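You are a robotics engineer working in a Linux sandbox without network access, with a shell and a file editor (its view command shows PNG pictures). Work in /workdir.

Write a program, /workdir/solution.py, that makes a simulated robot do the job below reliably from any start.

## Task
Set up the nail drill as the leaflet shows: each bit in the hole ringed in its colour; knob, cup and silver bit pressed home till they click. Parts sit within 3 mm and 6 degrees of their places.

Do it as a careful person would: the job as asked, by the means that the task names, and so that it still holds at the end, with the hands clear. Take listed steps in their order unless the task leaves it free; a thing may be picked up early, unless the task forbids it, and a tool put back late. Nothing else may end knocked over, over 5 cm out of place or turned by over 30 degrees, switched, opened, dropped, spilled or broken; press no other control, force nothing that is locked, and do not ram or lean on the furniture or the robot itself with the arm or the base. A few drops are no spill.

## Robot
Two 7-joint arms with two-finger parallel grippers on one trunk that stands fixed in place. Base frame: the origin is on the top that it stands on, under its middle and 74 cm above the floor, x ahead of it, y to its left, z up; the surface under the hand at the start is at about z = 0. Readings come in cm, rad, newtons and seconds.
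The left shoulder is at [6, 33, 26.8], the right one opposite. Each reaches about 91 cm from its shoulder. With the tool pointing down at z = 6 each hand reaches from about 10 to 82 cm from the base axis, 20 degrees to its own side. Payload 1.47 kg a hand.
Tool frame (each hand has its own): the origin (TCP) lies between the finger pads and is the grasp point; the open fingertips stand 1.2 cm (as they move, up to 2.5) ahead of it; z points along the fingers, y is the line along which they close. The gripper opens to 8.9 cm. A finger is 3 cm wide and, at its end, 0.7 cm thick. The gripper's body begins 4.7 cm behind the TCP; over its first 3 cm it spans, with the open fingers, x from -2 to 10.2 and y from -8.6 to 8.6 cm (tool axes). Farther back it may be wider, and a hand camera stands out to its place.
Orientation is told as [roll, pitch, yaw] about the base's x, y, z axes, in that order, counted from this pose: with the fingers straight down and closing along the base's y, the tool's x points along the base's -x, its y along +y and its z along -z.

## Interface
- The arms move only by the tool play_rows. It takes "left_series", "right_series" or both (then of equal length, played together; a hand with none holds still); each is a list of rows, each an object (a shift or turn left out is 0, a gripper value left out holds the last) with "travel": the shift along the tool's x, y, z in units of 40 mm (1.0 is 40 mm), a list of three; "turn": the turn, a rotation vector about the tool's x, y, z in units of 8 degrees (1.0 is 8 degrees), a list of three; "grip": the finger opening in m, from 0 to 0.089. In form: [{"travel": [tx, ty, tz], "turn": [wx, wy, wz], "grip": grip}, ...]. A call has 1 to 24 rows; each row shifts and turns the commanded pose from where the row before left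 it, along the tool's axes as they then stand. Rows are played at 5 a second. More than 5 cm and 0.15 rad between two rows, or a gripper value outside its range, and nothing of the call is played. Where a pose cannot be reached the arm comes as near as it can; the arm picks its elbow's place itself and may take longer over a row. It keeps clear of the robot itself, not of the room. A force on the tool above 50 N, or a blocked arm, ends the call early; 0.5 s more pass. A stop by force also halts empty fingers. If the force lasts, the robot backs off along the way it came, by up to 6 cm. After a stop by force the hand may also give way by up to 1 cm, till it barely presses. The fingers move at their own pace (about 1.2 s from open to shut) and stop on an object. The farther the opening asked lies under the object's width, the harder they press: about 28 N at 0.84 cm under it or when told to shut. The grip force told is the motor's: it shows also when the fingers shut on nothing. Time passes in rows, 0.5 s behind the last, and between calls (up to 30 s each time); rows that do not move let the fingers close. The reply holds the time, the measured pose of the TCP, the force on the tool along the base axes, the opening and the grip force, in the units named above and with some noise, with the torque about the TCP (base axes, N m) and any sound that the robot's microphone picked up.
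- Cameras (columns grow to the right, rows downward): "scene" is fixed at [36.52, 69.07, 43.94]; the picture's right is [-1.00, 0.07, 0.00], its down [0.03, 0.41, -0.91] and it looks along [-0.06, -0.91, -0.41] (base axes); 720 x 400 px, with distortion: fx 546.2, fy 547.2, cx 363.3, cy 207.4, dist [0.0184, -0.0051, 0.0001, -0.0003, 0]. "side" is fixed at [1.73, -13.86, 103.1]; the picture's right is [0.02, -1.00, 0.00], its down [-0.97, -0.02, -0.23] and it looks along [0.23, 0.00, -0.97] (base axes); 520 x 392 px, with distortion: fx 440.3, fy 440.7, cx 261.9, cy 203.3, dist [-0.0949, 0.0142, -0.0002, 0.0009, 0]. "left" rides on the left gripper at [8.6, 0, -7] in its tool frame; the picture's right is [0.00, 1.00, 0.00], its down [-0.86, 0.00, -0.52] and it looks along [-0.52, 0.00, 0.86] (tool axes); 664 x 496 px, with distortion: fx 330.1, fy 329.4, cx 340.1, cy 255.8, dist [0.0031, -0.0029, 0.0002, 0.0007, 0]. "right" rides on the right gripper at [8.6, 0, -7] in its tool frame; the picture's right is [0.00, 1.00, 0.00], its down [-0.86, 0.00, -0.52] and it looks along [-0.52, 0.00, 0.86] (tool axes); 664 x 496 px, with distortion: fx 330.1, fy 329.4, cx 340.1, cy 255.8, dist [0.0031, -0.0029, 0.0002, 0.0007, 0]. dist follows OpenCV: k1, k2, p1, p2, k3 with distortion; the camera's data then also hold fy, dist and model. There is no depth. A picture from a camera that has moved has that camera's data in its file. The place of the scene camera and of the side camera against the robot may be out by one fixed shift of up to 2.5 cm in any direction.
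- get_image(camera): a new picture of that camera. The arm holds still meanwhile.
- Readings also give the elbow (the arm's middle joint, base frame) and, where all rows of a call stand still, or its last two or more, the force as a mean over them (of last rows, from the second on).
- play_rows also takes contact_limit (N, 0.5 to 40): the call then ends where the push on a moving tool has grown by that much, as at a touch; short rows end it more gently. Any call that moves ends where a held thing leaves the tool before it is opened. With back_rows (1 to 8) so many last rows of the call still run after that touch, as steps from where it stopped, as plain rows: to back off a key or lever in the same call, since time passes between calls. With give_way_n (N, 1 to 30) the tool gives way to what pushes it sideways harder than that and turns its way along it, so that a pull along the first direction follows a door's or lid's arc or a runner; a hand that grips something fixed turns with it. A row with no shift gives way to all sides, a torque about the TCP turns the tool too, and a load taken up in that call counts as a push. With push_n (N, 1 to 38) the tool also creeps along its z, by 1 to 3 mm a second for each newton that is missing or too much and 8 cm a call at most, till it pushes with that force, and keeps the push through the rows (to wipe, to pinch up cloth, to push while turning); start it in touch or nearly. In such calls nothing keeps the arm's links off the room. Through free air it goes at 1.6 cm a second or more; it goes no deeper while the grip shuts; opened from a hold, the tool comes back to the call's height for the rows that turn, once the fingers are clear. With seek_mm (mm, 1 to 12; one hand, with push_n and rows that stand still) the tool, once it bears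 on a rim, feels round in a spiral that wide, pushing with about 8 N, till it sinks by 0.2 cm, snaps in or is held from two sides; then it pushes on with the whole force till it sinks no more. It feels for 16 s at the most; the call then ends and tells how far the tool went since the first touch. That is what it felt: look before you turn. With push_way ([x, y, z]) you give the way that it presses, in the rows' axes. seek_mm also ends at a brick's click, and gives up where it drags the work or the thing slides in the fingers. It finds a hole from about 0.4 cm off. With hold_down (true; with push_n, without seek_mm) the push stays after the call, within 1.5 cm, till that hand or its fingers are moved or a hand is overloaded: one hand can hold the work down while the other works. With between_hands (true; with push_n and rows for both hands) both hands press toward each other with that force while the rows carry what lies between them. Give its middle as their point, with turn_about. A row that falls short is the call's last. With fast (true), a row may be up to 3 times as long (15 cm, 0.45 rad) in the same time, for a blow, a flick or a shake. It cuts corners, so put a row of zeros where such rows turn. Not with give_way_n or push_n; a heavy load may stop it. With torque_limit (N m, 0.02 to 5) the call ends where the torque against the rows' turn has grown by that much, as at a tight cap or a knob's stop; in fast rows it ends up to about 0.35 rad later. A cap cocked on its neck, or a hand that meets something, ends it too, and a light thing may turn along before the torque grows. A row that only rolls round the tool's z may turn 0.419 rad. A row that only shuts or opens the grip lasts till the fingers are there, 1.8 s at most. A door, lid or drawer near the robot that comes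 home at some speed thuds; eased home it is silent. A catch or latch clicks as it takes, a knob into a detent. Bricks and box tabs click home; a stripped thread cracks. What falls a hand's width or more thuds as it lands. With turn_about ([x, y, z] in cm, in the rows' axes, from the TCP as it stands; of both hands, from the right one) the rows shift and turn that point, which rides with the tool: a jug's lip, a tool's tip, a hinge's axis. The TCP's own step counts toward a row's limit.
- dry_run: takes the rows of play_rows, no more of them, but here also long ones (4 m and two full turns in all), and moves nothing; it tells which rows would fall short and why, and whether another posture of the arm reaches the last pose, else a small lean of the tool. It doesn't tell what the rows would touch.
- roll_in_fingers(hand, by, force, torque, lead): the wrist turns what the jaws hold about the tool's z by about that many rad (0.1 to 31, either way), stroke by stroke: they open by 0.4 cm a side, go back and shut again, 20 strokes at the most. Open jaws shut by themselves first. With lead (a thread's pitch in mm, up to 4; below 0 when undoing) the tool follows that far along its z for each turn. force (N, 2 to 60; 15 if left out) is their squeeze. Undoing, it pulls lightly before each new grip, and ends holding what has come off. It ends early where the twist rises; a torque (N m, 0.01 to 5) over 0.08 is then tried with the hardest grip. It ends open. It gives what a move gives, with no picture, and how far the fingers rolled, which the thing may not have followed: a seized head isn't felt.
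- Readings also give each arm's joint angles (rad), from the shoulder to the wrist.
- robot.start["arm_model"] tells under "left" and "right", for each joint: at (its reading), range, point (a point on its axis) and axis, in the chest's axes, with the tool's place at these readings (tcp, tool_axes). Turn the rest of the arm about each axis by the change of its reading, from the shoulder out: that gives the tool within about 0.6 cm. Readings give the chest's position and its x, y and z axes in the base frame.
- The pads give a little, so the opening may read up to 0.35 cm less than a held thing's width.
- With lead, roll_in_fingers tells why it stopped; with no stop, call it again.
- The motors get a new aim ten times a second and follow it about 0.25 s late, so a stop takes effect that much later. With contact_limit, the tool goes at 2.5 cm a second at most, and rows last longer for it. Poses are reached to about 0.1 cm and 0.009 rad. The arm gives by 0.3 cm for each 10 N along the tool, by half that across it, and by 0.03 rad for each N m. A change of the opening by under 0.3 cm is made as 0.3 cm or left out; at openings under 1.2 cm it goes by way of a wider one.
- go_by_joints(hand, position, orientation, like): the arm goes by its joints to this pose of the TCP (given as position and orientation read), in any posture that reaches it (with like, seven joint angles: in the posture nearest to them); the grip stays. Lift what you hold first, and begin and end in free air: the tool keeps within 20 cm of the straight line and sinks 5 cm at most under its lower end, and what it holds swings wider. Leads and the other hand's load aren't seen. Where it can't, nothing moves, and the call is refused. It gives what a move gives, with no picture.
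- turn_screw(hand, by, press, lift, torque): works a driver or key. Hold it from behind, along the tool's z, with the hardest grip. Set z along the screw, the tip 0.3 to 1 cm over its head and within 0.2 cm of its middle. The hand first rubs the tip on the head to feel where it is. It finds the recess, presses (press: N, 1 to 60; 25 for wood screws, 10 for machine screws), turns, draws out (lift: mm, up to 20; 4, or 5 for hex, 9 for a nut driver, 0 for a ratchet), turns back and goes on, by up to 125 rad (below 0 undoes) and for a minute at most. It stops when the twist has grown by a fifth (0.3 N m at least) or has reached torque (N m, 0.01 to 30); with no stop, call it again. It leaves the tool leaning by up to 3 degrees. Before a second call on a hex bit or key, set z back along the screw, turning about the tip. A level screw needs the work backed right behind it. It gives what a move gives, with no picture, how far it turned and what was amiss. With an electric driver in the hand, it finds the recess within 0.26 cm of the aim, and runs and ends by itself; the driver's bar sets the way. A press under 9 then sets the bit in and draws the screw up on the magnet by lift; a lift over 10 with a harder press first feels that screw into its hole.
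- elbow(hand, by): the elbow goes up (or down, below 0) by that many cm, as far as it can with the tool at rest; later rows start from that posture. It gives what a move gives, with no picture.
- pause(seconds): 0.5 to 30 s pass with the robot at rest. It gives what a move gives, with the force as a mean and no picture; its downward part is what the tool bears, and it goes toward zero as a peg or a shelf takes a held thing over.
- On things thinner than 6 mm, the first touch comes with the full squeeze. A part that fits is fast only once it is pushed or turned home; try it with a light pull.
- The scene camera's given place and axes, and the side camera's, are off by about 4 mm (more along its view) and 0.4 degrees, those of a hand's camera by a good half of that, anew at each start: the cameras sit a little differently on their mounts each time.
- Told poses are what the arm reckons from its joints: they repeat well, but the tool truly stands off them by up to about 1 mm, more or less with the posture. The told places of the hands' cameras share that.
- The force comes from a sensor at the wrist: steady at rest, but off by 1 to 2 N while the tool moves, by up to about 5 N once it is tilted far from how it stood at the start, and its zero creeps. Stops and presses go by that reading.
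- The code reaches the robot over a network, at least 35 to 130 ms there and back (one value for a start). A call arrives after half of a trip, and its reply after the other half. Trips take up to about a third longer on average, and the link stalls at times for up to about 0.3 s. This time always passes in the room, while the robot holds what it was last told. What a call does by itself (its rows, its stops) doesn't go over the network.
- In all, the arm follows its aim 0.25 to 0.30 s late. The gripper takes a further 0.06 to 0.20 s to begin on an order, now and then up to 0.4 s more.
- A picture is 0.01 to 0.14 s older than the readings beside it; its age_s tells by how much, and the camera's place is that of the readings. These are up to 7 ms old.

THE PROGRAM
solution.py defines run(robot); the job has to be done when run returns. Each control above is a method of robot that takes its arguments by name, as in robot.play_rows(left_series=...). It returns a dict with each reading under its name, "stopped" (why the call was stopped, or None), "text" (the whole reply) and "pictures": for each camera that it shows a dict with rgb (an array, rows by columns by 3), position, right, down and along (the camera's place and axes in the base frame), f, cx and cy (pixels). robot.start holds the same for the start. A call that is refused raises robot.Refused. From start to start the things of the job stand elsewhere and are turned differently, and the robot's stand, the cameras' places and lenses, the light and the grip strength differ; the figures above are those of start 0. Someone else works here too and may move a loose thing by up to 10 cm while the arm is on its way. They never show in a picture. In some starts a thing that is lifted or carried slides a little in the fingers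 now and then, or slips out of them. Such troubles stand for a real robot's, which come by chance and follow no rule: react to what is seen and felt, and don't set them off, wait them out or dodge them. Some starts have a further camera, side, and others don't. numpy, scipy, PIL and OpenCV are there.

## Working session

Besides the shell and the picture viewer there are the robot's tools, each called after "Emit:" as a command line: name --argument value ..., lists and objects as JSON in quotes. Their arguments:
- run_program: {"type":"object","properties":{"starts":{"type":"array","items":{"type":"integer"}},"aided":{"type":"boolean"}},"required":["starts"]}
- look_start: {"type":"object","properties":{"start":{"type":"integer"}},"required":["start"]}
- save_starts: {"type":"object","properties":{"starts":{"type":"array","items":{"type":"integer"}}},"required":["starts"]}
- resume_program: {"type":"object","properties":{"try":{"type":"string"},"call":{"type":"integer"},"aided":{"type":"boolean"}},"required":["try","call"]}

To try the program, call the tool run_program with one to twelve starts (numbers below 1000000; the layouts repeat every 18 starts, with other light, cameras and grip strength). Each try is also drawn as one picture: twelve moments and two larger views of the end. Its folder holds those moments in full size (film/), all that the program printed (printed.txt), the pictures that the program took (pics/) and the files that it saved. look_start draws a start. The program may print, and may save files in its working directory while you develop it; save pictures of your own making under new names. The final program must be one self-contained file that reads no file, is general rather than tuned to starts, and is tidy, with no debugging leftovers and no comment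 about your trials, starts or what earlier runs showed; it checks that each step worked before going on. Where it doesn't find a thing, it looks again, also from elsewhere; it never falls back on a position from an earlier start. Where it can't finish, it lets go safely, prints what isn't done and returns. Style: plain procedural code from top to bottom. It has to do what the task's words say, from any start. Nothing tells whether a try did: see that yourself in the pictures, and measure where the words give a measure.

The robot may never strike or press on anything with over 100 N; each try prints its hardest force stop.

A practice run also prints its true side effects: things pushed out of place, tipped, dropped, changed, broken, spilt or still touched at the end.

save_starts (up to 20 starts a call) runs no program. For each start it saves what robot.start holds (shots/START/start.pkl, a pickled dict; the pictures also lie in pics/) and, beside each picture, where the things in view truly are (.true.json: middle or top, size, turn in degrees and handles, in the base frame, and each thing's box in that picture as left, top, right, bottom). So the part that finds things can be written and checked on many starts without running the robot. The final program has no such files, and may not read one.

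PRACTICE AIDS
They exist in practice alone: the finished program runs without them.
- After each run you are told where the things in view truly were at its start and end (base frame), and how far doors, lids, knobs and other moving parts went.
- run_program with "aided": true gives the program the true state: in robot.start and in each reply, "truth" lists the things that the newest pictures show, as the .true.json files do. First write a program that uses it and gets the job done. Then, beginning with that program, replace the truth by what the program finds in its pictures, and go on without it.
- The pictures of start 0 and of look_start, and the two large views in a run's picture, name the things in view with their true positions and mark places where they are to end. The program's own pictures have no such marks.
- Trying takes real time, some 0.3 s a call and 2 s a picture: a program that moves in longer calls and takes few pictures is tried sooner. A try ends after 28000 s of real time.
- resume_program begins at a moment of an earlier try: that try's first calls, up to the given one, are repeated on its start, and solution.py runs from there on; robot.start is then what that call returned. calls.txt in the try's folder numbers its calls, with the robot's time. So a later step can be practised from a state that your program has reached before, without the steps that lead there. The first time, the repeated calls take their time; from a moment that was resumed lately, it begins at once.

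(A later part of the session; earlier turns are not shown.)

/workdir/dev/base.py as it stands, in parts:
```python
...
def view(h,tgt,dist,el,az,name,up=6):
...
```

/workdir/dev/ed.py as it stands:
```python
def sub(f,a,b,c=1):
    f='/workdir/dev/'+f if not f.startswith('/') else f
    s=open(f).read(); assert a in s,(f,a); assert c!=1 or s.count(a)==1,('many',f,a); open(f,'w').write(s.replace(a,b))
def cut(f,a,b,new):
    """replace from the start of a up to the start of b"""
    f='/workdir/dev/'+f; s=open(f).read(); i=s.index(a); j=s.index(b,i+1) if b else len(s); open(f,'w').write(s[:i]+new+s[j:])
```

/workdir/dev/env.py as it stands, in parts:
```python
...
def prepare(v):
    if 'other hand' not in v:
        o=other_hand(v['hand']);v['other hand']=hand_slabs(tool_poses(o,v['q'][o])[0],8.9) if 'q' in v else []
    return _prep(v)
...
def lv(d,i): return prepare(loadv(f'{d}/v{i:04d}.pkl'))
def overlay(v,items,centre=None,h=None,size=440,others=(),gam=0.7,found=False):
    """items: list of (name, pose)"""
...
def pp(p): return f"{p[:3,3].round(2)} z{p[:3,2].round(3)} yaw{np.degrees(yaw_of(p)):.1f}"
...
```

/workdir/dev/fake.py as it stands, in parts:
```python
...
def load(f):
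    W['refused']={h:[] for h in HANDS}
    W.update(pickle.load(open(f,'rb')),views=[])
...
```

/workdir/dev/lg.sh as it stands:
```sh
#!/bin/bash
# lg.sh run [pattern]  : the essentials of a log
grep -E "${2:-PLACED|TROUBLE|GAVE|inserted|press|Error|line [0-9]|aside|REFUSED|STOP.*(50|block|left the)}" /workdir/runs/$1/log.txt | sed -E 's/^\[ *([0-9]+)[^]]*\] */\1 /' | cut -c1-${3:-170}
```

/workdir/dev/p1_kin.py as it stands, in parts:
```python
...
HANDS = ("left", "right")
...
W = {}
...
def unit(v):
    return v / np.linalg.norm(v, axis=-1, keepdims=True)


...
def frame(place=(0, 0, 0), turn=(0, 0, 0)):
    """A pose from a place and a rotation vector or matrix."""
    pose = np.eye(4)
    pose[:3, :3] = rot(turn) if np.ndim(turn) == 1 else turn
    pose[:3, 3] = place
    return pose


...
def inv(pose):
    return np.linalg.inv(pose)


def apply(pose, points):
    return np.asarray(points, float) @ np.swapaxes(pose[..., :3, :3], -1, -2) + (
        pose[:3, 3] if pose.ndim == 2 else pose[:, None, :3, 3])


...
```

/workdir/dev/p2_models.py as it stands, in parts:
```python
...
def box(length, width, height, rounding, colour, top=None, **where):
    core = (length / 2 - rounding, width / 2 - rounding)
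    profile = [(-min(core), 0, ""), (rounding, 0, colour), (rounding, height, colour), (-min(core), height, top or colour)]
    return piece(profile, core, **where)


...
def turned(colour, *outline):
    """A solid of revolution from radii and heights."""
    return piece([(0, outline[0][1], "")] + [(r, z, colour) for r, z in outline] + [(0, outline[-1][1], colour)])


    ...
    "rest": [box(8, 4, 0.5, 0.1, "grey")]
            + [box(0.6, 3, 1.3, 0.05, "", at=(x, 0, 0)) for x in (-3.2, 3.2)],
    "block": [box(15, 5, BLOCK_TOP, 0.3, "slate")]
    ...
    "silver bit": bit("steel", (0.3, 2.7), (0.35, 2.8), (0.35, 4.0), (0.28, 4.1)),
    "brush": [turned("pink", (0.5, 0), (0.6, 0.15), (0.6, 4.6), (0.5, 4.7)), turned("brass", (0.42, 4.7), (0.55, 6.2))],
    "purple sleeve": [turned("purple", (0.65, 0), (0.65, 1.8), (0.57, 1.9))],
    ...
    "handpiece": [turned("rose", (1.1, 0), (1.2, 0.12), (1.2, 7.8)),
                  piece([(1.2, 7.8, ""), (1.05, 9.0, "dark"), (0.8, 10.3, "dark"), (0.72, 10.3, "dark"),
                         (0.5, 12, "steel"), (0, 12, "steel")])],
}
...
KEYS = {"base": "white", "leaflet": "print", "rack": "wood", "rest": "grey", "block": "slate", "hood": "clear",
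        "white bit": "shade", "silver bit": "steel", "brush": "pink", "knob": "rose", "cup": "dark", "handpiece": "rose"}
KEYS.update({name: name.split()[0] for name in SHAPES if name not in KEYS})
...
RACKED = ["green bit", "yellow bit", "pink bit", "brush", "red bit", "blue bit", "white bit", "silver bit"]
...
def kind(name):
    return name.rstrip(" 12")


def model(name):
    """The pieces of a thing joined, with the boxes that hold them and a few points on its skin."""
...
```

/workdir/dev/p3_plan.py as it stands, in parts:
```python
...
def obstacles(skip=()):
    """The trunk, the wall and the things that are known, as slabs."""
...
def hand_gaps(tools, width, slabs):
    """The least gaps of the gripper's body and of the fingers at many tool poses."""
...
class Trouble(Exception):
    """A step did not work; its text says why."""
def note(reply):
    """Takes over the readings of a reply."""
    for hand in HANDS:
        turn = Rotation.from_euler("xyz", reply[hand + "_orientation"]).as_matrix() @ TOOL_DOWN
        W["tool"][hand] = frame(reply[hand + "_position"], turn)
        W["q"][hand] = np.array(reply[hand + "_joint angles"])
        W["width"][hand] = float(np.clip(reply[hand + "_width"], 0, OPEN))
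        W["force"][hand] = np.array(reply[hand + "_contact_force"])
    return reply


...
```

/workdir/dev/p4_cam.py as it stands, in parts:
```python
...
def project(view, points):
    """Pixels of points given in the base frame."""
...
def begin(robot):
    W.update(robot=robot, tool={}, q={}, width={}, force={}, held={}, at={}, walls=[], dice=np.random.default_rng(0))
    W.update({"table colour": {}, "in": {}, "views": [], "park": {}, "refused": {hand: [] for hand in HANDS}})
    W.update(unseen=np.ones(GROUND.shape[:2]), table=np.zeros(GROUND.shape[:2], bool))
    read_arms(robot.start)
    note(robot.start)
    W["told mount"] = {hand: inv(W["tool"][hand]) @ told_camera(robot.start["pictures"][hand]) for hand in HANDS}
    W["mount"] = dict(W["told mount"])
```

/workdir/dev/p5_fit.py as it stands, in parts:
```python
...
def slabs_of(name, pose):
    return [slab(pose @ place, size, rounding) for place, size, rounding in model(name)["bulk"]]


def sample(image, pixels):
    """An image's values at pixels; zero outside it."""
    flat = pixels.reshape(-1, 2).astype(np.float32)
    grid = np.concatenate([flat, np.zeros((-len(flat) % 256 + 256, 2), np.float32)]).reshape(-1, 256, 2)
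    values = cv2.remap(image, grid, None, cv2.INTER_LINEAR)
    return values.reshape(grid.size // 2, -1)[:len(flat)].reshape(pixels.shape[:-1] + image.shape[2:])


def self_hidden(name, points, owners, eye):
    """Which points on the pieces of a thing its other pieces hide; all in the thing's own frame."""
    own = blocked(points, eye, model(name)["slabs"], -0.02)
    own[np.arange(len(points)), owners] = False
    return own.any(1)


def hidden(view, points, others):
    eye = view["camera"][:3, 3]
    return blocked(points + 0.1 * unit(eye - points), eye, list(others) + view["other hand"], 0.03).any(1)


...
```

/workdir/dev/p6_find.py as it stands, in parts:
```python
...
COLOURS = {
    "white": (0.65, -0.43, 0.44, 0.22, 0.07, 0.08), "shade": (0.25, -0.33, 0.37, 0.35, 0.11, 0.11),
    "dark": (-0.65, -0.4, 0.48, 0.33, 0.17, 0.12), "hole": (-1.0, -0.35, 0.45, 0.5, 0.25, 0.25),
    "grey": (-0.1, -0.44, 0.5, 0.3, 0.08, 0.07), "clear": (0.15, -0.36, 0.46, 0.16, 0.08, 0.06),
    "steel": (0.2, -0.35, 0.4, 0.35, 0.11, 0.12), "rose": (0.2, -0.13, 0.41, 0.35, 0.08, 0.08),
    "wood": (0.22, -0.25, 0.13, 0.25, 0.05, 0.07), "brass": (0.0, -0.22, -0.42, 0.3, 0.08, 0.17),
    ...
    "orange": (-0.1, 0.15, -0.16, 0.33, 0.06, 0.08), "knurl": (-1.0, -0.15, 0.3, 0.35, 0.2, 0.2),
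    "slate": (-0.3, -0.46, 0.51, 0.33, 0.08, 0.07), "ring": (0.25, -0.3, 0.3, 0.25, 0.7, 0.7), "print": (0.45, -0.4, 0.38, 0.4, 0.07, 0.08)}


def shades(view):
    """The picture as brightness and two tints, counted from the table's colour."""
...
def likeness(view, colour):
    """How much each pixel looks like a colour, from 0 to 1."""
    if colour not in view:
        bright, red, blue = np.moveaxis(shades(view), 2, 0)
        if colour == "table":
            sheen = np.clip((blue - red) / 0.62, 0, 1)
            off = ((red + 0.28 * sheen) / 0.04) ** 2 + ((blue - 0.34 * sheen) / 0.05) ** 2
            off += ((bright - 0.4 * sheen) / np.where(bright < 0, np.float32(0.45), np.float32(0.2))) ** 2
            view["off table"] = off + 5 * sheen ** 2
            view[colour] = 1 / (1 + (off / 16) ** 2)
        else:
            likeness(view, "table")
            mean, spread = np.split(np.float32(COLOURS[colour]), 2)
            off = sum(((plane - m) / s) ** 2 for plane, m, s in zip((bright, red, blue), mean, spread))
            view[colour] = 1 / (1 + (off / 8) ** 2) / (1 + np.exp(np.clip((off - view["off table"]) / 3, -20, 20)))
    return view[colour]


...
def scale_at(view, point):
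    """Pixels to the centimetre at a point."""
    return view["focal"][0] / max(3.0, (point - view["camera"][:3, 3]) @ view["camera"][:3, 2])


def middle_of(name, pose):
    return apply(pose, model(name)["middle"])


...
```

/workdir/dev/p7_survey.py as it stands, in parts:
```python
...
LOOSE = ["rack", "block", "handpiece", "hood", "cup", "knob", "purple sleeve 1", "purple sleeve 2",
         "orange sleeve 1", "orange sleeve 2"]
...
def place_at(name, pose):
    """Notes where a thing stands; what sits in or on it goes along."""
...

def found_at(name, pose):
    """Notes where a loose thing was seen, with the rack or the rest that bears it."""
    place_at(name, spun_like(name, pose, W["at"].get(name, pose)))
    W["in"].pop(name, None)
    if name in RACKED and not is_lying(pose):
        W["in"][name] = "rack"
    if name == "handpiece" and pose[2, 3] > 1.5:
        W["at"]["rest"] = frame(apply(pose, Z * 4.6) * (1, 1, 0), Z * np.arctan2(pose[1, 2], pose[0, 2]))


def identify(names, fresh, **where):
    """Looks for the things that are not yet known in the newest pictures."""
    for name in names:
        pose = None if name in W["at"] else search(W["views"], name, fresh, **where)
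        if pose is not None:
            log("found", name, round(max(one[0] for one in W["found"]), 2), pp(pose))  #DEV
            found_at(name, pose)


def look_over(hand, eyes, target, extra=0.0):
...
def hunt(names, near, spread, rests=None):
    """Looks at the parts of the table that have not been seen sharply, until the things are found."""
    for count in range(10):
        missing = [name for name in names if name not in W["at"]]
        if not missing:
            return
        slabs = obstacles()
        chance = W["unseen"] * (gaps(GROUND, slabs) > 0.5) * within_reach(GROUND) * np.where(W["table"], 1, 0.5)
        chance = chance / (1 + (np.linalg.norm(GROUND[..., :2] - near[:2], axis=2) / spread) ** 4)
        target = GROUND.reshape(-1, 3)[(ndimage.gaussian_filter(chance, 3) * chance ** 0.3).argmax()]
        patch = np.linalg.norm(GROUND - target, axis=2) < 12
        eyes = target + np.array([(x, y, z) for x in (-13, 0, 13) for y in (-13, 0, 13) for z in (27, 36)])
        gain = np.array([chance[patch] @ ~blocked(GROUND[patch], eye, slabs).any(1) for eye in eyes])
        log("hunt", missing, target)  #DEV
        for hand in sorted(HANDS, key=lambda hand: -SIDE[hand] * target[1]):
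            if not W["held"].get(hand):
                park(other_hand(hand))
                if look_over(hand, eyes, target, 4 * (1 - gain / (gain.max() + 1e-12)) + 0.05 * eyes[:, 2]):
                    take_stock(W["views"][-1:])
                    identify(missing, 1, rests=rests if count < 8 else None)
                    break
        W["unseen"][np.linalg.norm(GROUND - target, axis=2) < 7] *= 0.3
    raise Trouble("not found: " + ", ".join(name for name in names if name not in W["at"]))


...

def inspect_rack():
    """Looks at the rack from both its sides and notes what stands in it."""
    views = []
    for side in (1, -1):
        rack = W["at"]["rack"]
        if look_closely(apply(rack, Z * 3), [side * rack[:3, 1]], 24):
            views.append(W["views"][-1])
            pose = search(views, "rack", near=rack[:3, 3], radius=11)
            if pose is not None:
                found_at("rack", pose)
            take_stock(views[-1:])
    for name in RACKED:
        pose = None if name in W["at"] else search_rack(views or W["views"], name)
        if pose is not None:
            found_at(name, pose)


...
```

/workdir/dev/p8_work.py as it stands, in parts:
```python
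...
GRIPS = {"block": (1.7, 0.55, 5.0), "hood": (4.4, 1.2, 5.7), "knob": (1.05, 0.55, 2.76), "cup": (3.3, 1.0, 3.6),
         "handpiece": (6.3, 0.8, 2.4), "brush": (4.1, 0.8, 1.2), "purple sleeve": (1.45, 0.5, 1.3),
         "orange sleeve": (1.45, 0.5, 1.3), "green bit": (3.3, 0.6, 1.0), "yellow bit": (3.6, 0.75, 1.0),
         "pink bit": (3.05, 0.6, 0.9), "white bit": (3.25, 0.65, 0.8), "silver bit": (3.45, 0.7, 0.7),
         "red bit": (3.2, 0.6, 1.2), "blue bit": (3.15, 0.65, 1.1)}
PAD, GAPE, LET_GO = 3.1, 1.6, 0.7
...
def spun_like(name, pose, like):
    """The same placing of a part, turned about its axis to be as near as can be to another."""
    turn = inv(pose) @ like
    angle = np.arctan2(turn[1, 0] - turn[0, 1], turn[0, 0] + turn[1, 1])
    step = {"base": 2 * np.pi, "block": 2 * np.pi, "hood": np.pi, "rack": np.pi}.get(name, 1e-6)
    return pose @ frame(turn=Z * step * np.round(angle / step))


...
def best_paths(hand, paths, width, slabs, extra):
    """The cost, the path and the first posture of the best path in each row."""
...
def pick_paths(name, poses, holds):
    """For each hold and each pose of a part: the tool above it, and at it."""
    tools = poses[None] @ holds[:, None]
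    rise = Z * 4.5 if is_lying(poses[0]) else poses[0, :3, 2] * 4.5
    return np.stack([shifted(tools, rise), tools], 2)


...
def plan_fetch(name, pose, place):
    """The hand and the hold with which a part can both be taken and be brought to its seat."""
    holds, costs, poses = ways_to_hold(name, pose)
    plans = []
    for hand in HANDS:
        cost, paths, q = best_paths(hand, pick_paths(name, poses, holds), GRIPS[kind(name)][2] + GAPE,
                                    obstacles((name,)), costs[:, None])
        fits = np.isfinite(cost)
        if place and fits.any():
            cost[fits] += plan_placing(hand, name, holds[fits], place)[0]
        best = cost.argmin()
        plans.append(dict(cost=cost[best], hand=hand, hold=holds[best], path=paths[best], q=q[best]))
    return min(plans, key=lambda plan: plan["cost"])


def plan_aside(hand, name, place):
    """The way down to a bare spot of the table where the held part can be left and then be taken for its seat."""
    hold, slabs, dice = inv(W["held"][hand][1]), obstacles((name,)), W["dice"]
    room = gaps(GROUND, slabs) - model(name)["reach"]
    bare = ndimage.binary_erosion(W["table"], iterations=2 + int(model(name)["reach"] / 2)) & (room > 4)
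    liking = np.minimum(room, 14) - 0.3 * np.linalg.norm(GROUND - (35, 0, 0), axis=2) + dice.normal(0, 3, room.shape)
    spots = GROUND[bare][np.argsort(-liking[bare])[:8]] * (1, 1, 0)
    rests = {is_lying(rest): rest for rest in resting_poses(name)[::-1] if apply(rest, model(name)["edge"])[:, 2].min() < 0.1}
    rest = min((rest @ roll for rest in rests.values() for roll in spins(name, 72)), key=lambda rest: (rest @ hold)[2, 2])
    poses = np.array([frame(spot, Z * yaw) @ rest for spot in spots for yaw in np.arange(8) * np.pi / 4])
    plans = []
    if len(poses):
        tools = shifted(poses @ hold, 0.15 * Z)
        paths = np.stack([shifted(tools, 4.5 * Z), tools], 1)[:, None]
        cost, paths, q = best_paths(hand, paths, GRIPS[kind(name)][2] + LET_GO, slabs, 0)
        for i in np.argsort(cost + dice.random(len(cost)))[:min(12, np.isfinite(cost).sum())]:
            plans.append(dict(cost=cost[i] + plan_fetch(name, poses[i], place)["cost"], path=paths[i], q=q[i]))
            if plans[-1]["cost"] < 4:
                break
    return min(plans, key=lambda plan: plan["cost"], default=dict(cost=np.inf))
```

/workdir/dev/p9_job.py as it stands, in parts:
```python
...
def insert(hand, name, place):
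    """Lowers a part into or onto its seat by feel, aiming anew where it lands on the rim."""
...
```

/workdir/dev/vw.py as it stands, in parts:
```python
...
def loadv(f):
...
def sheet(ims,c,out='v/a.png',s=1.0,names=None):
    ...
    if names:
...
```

```bash
cd /workdir && cat > dev/t19.py <<'E'
exec(open('/workdir/dev/env.py').read())
ims=[]
for i in (480,486):
    v=lv('runs/014_start0',i)
    at=v['at']
    print(pp(at['handpiece']),'|',pp(at['rest']))
    ims.append(overlay(v,[('handpiece',at['handpiece']),('rest',at['rest'])],size=640))
for f in glob.glob('shots/*/pics/*scene.true.json')[:0]: pass
for l in range(18):
    for f in glob.glob(f'shots/{l}/**/*.true.json',recursive=True):
        d=json.load(open(f)); d=d if isinstance(d,list) else d.get('things',d)
        T={x['name']:x for x in d}
        if 'handpiece rest' in T and 'drill handpiece' in T:
            a,b=T['handpiece rest'],T['drill handpiece']
            print(l,a.get('centre',a.get('middle')),a['size'],a['yaw'],b.get('centre'),b['yaw'],end=' | ');break
sheet(ims,2)
E
python3 dev/t19.py; dev/lg.sh 014_start0 "plan hand|recheck hand|landing" 170 | tail -9; dev/lg.sh 014_start0 "^\[ 48[0-5] " 170
```

```text
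[ 40.3  -30.65   1.79] z[-0.356 -0.934  0.   ] yaw-20.9 | [ 38.66 -34.95   0.  ] z[0. 0. 1.] yaw-110.9
[ 40.34 -30.57   1.83] z[-0.368 -0.93   0.   ] yaw-21.6 | [ 38.65 -34.85   0.  ] z[0. 0. 1.] yaw-111.6
2 [41.6, 0.5, 0.7] [8.0, 4.0, 1.3] -82.0 [41.8, -0.9, 1.8] 8.0 | 486 recheck handpiece 0.42 [ 40.34 -30.57   1.83] z[-0.37 -0.93  0.  ] yaw-21.6 -> [ 40.33 -30.55   1.83] z[-0.37 -0.93  0.  ] yaw-21.5
488 pick landing [-0.02 -0.01  0.01]
491 plan handpiece right 1.4 [-1.6   0.    7.18] z[ 0.99  0.   -0.14] yaw0.0
492 recheck handpiece 0.42 [ 40.33 -30.55   1.83] z[-0.37 -0.93  0.  ] yaw-21.5 -> [ 40.34 -30.5    1.82] z[-0.38 -0.93  0.  ] yaw-22.1
494 pick landing [ 0.   -0.03 -0.05]
497 plan handpiece right 1.4 [-1.6   0.    7.18] z[ 0.99  0.   -0.14] yaw0.0
498 recheck handpiece 0.43 [ 40.34 -30.5    1.82] z[-0.38 -0.93  0.  ] yaw-22.1 -> [ 40.33 -30.52   1.82] z[-0.39 -0.92  0.  ] yaw-22.6
500 pick landing [ 0.03  0.09 -0.01]
509 pick landing [-0.13 -0.06 -0.01]
480 look right [ 37.65 -37.35   7.87] z[ 0.05  0.13 -0.99] yaw-111.1
480 recheck handpiece 0.41 [ 40.3  -30.65   1.79] z[-0.36 -0.93  0.  ] yaw-20.9 -> [ 40.34 -30.57   1.83] z[-0.37 -0.93  0.  ] yaw-21.6
481 play r 1  [37.71, -37.3, 6.87] F [0.0, -0.1, -0.2] w 4.29 g 0.1   
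482 play r 10 {'contact_limit': 5} [37.76, -37.27, 3.34] F [-0.4, -0.4, -0.2] w 4.29 g 0.1   
482 pick landing [ 0.06 -0.02 -0.09]
483 play r 1  [37.75, -37.27, 3.34] F [0.0, 0.0, 0.0] w 3.07 g 27.5   
484 play r 1  [37.75, -37.27, 3.33] F [-0.1, -0.4, -0.4] w 3.97 g 0.1   
485 play r 4  [37.7, -37.24, 7.97] F [-0.2, -0.4, -0.7] w 3.97 g 0.1   
485 TROUBLE the fingers did not close on the handpiece
485 plan handpiece right 1.4 [-1.6   0.    7.18] z[ 0.99  0.   -0.14] yaw0.0
```

View /workdir/v/a.png

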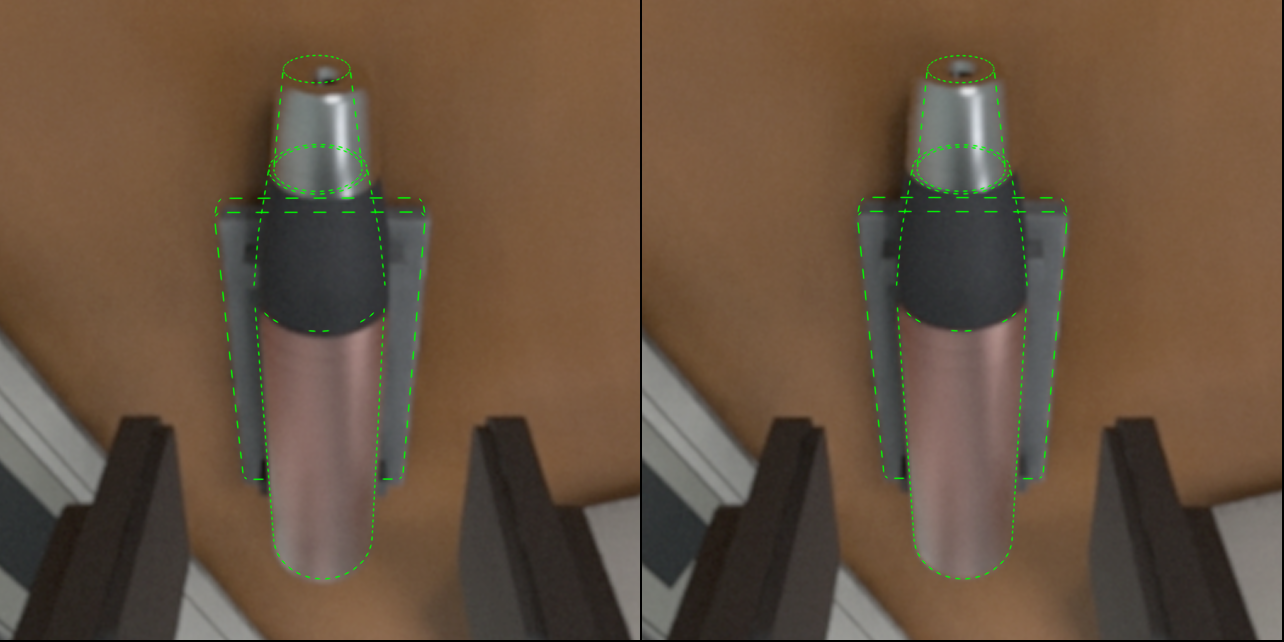

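```bash
cd /workdir && cat > dev/t20.py <<'E'
exec(open('/workdir/dev/env.py').read())
from collections import defaultdict
S=defaultdict(list)
fs=[f for d in sys.argv[1:] for f in sorted(glob.glob(f'runs/{d}/v*.pkl'))]
for f in fs:
    v=prepare(loadv(f)); W['at']=v['at']
    sh=shades(v)
    things=dict(v['at'])
    for n,p in things.items():
        if n in('leaflet','rest','base','hood'): continue
        m=model(n); eye=apply(inv(p),v['camera'][:3,3])
        if scale_at(v,middle_of(n,p))<12: continue
        fc=np.sum(unit(eye-m['centre'])*m['normal'],1)>0.5
        idx=np.flatnonzero(fc)
        if not len(idx): continue
        P=apply(p,m['centre'][idx]); px=project(v,P)
        ok=(sample(v['free'],px)>0.99)&~hidden(v,P,[s for k,q in v['at'].items() if k!=n for s in slabs_of(k,q)])&~self_hidden(n,m['centre'][idx],m['face owner'][idx],eye)
        for c in set(m['colour'][idx]):
            k=ok&(m['colour'][idx]==c)
            if k.sum()>4 and c: S[kind(n),c].append(np.median(sample(sh,px[k]),0))
for k in sorted(S):
    a=np.array(S[k]); print(f"{k[0]:14s}{k[1]:7s}{len(a):4d}",np.median(a,0).round(2),(np.percentile(a,84,0)-np.percentile(a,16,0)).round(2)/2,COLOURS.get(k[1]))
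E
python3 dev/t20.py 014_start0 009_start25 009_start29
```

```text
block         grey     37 [ 0.37 -0.48  0.5 ] [0.125 0.015 0.02 ] (-0.1, -0.44, 0.5, 0.3, 0.08, 0.07)
block         hole     48 [-0.65 -0.45  0.51] [0.56  0.105 0.075] (-1.0, -0.35, 0.45, 0.5, 0.25, 0.25)
block         ring     48 [ 0.15 -0.36  0.47] [0.17  0.225 0.06 ] (0.25, -0.3, 0.3, 0.25, 0.7, 0.7)
block         slate    49 [-0.25 -0.48  0.5 ] [0.105 0.01  0.025] (-0.3, -0.46, 0.51, 0.33, 0.08, 0.07)
blue bit      blue     29 [ 0.12 -0.85  1.03] [0.18  0.165 0.105] (-0.1, -0.78, 1.0, 0.35, 0.2, 0.17)
blue bit      steel    25 [-0.6  -0.74  0.87] [0.525 0.25  0.295] (0.2, -0.35, 0.4, 0.35, 0.11, 0.12)
brush         brass    30 [ 0.05 -0.22 -0.5 ] [0.31  0.09  0.395] (0.0, -0.22, -0.42, 0.3, 0.08, 0.17)
brush         pink     32 [-0.11  0.21  0.62] [0.145 0.135 0.12 ] (0.15, 0.04, 0.57, 0.35, 0.11, 0.1)
cup           dark     49 [-0.89 -0.39  0.42] [0.36  0.1   0.085] (-0.65, -0.4, 0.48, 0.33, 0.17, 0.12)
cup           hole      2 [-2.61 -0.45  0.44] [0.195 0.005 0.02 ] (-1.0, -0.35, 0.45, 0.5, 0.25, 0.25)
cup           rim      46 [-0.43 -0.44  0.47] [0.155 0.06  0.045] None
green bit     green    29 [-0.21 -1.32  0.02] [0.19  0.045 0.025] (-0.3, -1.15, 0.02, 0.35, 0.25, 0.12)
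green bit     steel    17 [-0.99 -1.19  0.14] [0.225 0.135 0.055] (0.2, -0.35, 0.4, 0.35, 0.11, 0.12)
handpiece     dark      9 [-0.23 -0.42  0.54] [0.255 0.065 0.025] (-0.65, -0.4, 0.48, 0.33, 0.17, 0.12)
handpiece     rose     21 [ 0.26 -0.1   0.41] [0.07  0.06  0.035] (0.2, -0.13, 0.41, 0.35, 0.08, 0.08)
handpiece     steel     5 [ 0.4  -0.48  0.48] [0.04  0.    0.005] (0.2, -0.35, 0.4, 0.35, 0.11, 0.12)
knob          knurl    15 [-0.67 -0.45  0.49] [0.285 0.09  0.075] (-1.0, -0.15, 0.3, 0.35, 0.2, 0.2)
knob          rose     12 [ 0.33 -0.13  0.4 ] [0.28  0.025 0.015] (0.2, -0.13, 0.41, 0.35, 0.08, 0.08)
orange sleeve orange   81 [ 0.02  0.16 -0.17] [0.22  0.02  0.065] (-0.1, 0.15, -0.16, 0.33, 0.06, 0.08)
pink bit      pink     36 [0.28 0.08 0.62] [0.16 0.05 0.08] (0.15, 0.04, 0.57, 0.35, 0.11, 0.1)
pink bit      steel    18 [-0.32 -0.09  0.53] [0.405 0.135 0.205] (0.2, -0.35, 0.4, 0.35, 0.11, 0.12)
purple sleeve purple   44 [ 0.02 -0.07  1.1 ] [0.365 0.16  0.26 ] (-0.1, -0.05, 1.05, 0.35, 0.12, 0.2)
rack          wood     27 [ 0.29 -0.25  0.11] [0.3   0.04  0.055] (0.22, -0.25, 0.13, 0.25, 0.05, 0.07)
red bit       red      45 [-0.05  0.66  0.44] [0.18 0.04 0.02] (-0.25, 0.55, 0.37, 0.35, 0.17, 0.13)
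red bit       steel    25 [-0.88  0.43  0.49] [0.39 0.36 0.06] (0.2, -0.35, 0.4, 0.35, 0.11, 0.12)
silver bit    steel    11 [ 0.13 -0.25  0.2 ] [0.09  0.015 0.065] (0.2, -0.35, 0.4, 0.35, 0.11, 0.12)
white bit     shade    27 [ 0.53 -0.43  0.42] [0.15  0.035 0.035] (0.25, -0.33, 0.37, 0.35, 0.11, 0.11)
white bit     steel    20 [-0.04 -0.46  0.44] [0.205 0.11  0.19 ] (0.2, -0.35, 0.4, 0.35, 0.11, 0.12)
yellow bit    steel     3 [ 0.39 -0.39  0.23] [0.24 0.08 0.1 ] (0.2, -0.35, 0.4, 0.35, 0.11, 0.12)
yellow bit    yellow   30 [-0.09 -0.48  0.41] [0.31  0.105 0.49 ] (0.2, -0.3, -0.6, 0.3, 0.08, 0.22)
```

```bash
cd /workdir && cat > dev/e6.py <<'E'
import sys; sys.path.insert(0,'/workdir/dev')
from ed import *
P=lambda n:f'/workdir/dev/{n}.py'
f=P('p2_models')
sub(f,'[box(0.6, 3, 1.3, 0.05, "", at=(x, 0, 0))','[box(1.1, 3.2, 1.35, 0.05, "", at=(x, 0, 0))')
sub(f,'"brush": [turned("pink",','"brush": [turned("magenta",')
sub(f,'"brush": "pink",','"brush": "magenta",')
sub(f,'''(1.05, 9.0, "dark"), (0.8, 10.3, "dark"), (0.72, 10.3, "dark"),
                         (0.5, 12, "steel"), (0, 12, "steel")])],''','''(1.12, 9.0, "dark"), (0.9, 10.3, "dark"), (0.78, 10.3, "dark"),
                         (0.58, 12, "steel"), (0.3, 12, "steel"), (0, 12, "hole")])],''')
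f=P('p3_plan')
sub(f,'''        W["force"][hand] = np.array(reply[hand + "_contact_force"])
''','''    heard = reply.get("text", "").partition("heard:")[2].partition("\\n")[0]
    W["clicks"] += "snap" in heard or "click" in heard
''')
f=P('p4_cam')
sub(f,'width={}, force={}, held={}','width={}, clicks=0, held={}')
sub(f,'"views": [], "park": {},','"views": [], "last seen": {}, "park": {},')
f=P('p6_find')
sub(f,'''    "slate": (-0.3, -0.46, 0.51, 0.33, 0.08, 0.07), "ring": (0.25, -0.3, 0.3, 0.25, 0.7, 0.7), "print": (0.45, -0.4, 0.38, 0.4, 0.07, 0.08)}''',
'''    "slate": (-0.3, -0.46, 0.51, 0.33, 0.08, 0.07), "ring": (0.25, -0.3, 0.3, 0.25, 0.7, 0.7),
    "magenta": (-0.05, 0.22, 0.64, 0.33, 0.13, 0.1), "print": (0.45, -0.4, 0.38, 0.4, 0.07, 0.08)}''')
sub(f,'''            off = sum(((plane - m) / s) ** 2 for plane, m, s in zip((bright, red, blue), mean, spread))
''','''            bright = np.clip(mean[0], bright, bright + view.get("shadow", 0))
            off = sum(((plane - m) / s) ** 2 for plane, m, s in zip((bright, red, blue), mean, spread))
''')
f=P('p7_survey')
cut(f,'def found_at','    if name == "handpiece" and','''def found_at(name, pose, holder=None):
    """Notes where a thing was seen, and what bears it."""
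    place_at(name, spun_like(name, pose, W["at"].get(name, pose)))
    W["in"].pop(name, None)
    if holder:
        W["in"][name] = holder
''')
sub(f,'''        if pose is not None:
            found_at(name, pose)


def survey''','''        if pose is not None:
            found_at(name, pose, "rack")


def survey''')
sub(f,'''    for count in range(10):
        missing = [name for name in names if name not in W["at"]]
        if not missing:
            return
''','''    for count in range(20):
        if count in (5, 12) and "rack" in W["at"] and (set(names) & set(RACKED)) - set(W["at"]):
            inspect_rack(0.7 if count == 5 else -0.7)
        missing = [name for name in names if name not in W["at"]]
        if not missing:
            return
''')
sub(f,'''    raise Trouble("not found: " + ", ".join(name for name in names if name not in W["at"]))
''','')
sub(f,'def inspect_rack():','def inspect_rack(slant=0.0):')
sub(f,'[side * rack[:3, 1]], 24)','[side * rack[:3, 1] + slant * rack[:3, 0]], 24)')
sub(f,'''    inspect_rack()
    identify(LOOSE, 2, rests=1)
''','''    if "rack" in W["at"]:
        inspect_rack()
    identify(LOOSE, 2, rests=1)
''')
f=P('p8_work')
sub(f,'''        cost, paths, q = best_paths(hand, pick_paths(name, poses, holds), GRIPS[kind(name)][2] + GAPE,
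                                    obstacles((name,)), costs[:, None])
''','''        cost, paths, q = best_paths(hand, ways, width + GAPE, slabs, costs[:, None] + np.where(shut > 0.03, 0, np.inf))
''')
sub(f,'''    plans = []
    for hand in HANDS:
        cost, paths''','''    ways, width, slabs, plans = pick_paths(name, poses, holds), GRIPS[kind(name)][2], obstacles((name,)), []
    shut = hand_gaps(ways[:, :, 1].reshape(-1, 4, 4), width, slabs)[1].reshape(ways.shape[:2])
    for hand in HANDS:
        cost, paths''')
sub(f,'''    poses = np.array([frame(spot, Z * yaw) @ rest''','''    rest = rest if (rest @ hold)[2, 2] < -0.45 else np.eye(4)
    poses = np.array([frame(spot, Z * yaw) @ rest''')
E
python3 dev/e6.py; cat dev/ed.py
```

```text
def sub(f,a,b,c=1):
    f='/workdir/dev/'+f if not f.startswith('/') else f
    s=open(f).read(); assert a in s,(f,a); assert c!=1 or s.count(a)==1,('many',f,a); open(f,'w').write(s.replace(a,b))
def cut(f,a,b,new):
    """replace from the start of a up to the start of b"""
    f='/workdir/dev/'+f; s=open(f).read(); i=s.index(a); j=s.index(b,i+1) if b else len(s); open(f,'w').write(s[:i]+new+s[j:])Traceback (most recent call last):
  File "/workdir/dev/e6.py", line 28, in <module>
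    cut(f,'def found_at','    if name == "handpiece" and','''def found_at(name, pose, holder=None):
    ~~~^^^^^^^^^^^^^^^^^^^^^^^^^^^^^^^^^^^^^^^^^^^^^^^^^^^^^^^^^^^^^^^^^^^^^^^^^^^^^^^^^^^^^^^^^^^^
        """Notes where a thing was seen, and what bears it."""
        ^^^^^^^^^^^^^^^^^^^^^^^^^^^^^^^^^^^^^^^^^^^^^^^^^^^^^^
    ...<3 lines>...
            W["in"][name] = holder
            ^^^^^^^^^^^^^^^^^^^^^^
    ''')
    ^^^^
  File "/workdir/dev/ed.py", line 6, in cut
    f='/workdir/dev/'+f; s=open(f).read(); i=s.index(a); j=s.index(b,i+1) if b else len(s); open(f,'w').write(s[:i]+new+s[j:])
                           ~~~~^^^
FileNotFoundError: [Errno 2] No such file or directory: '/workdir/dev//workdir/dev/p7_survey.py'
```

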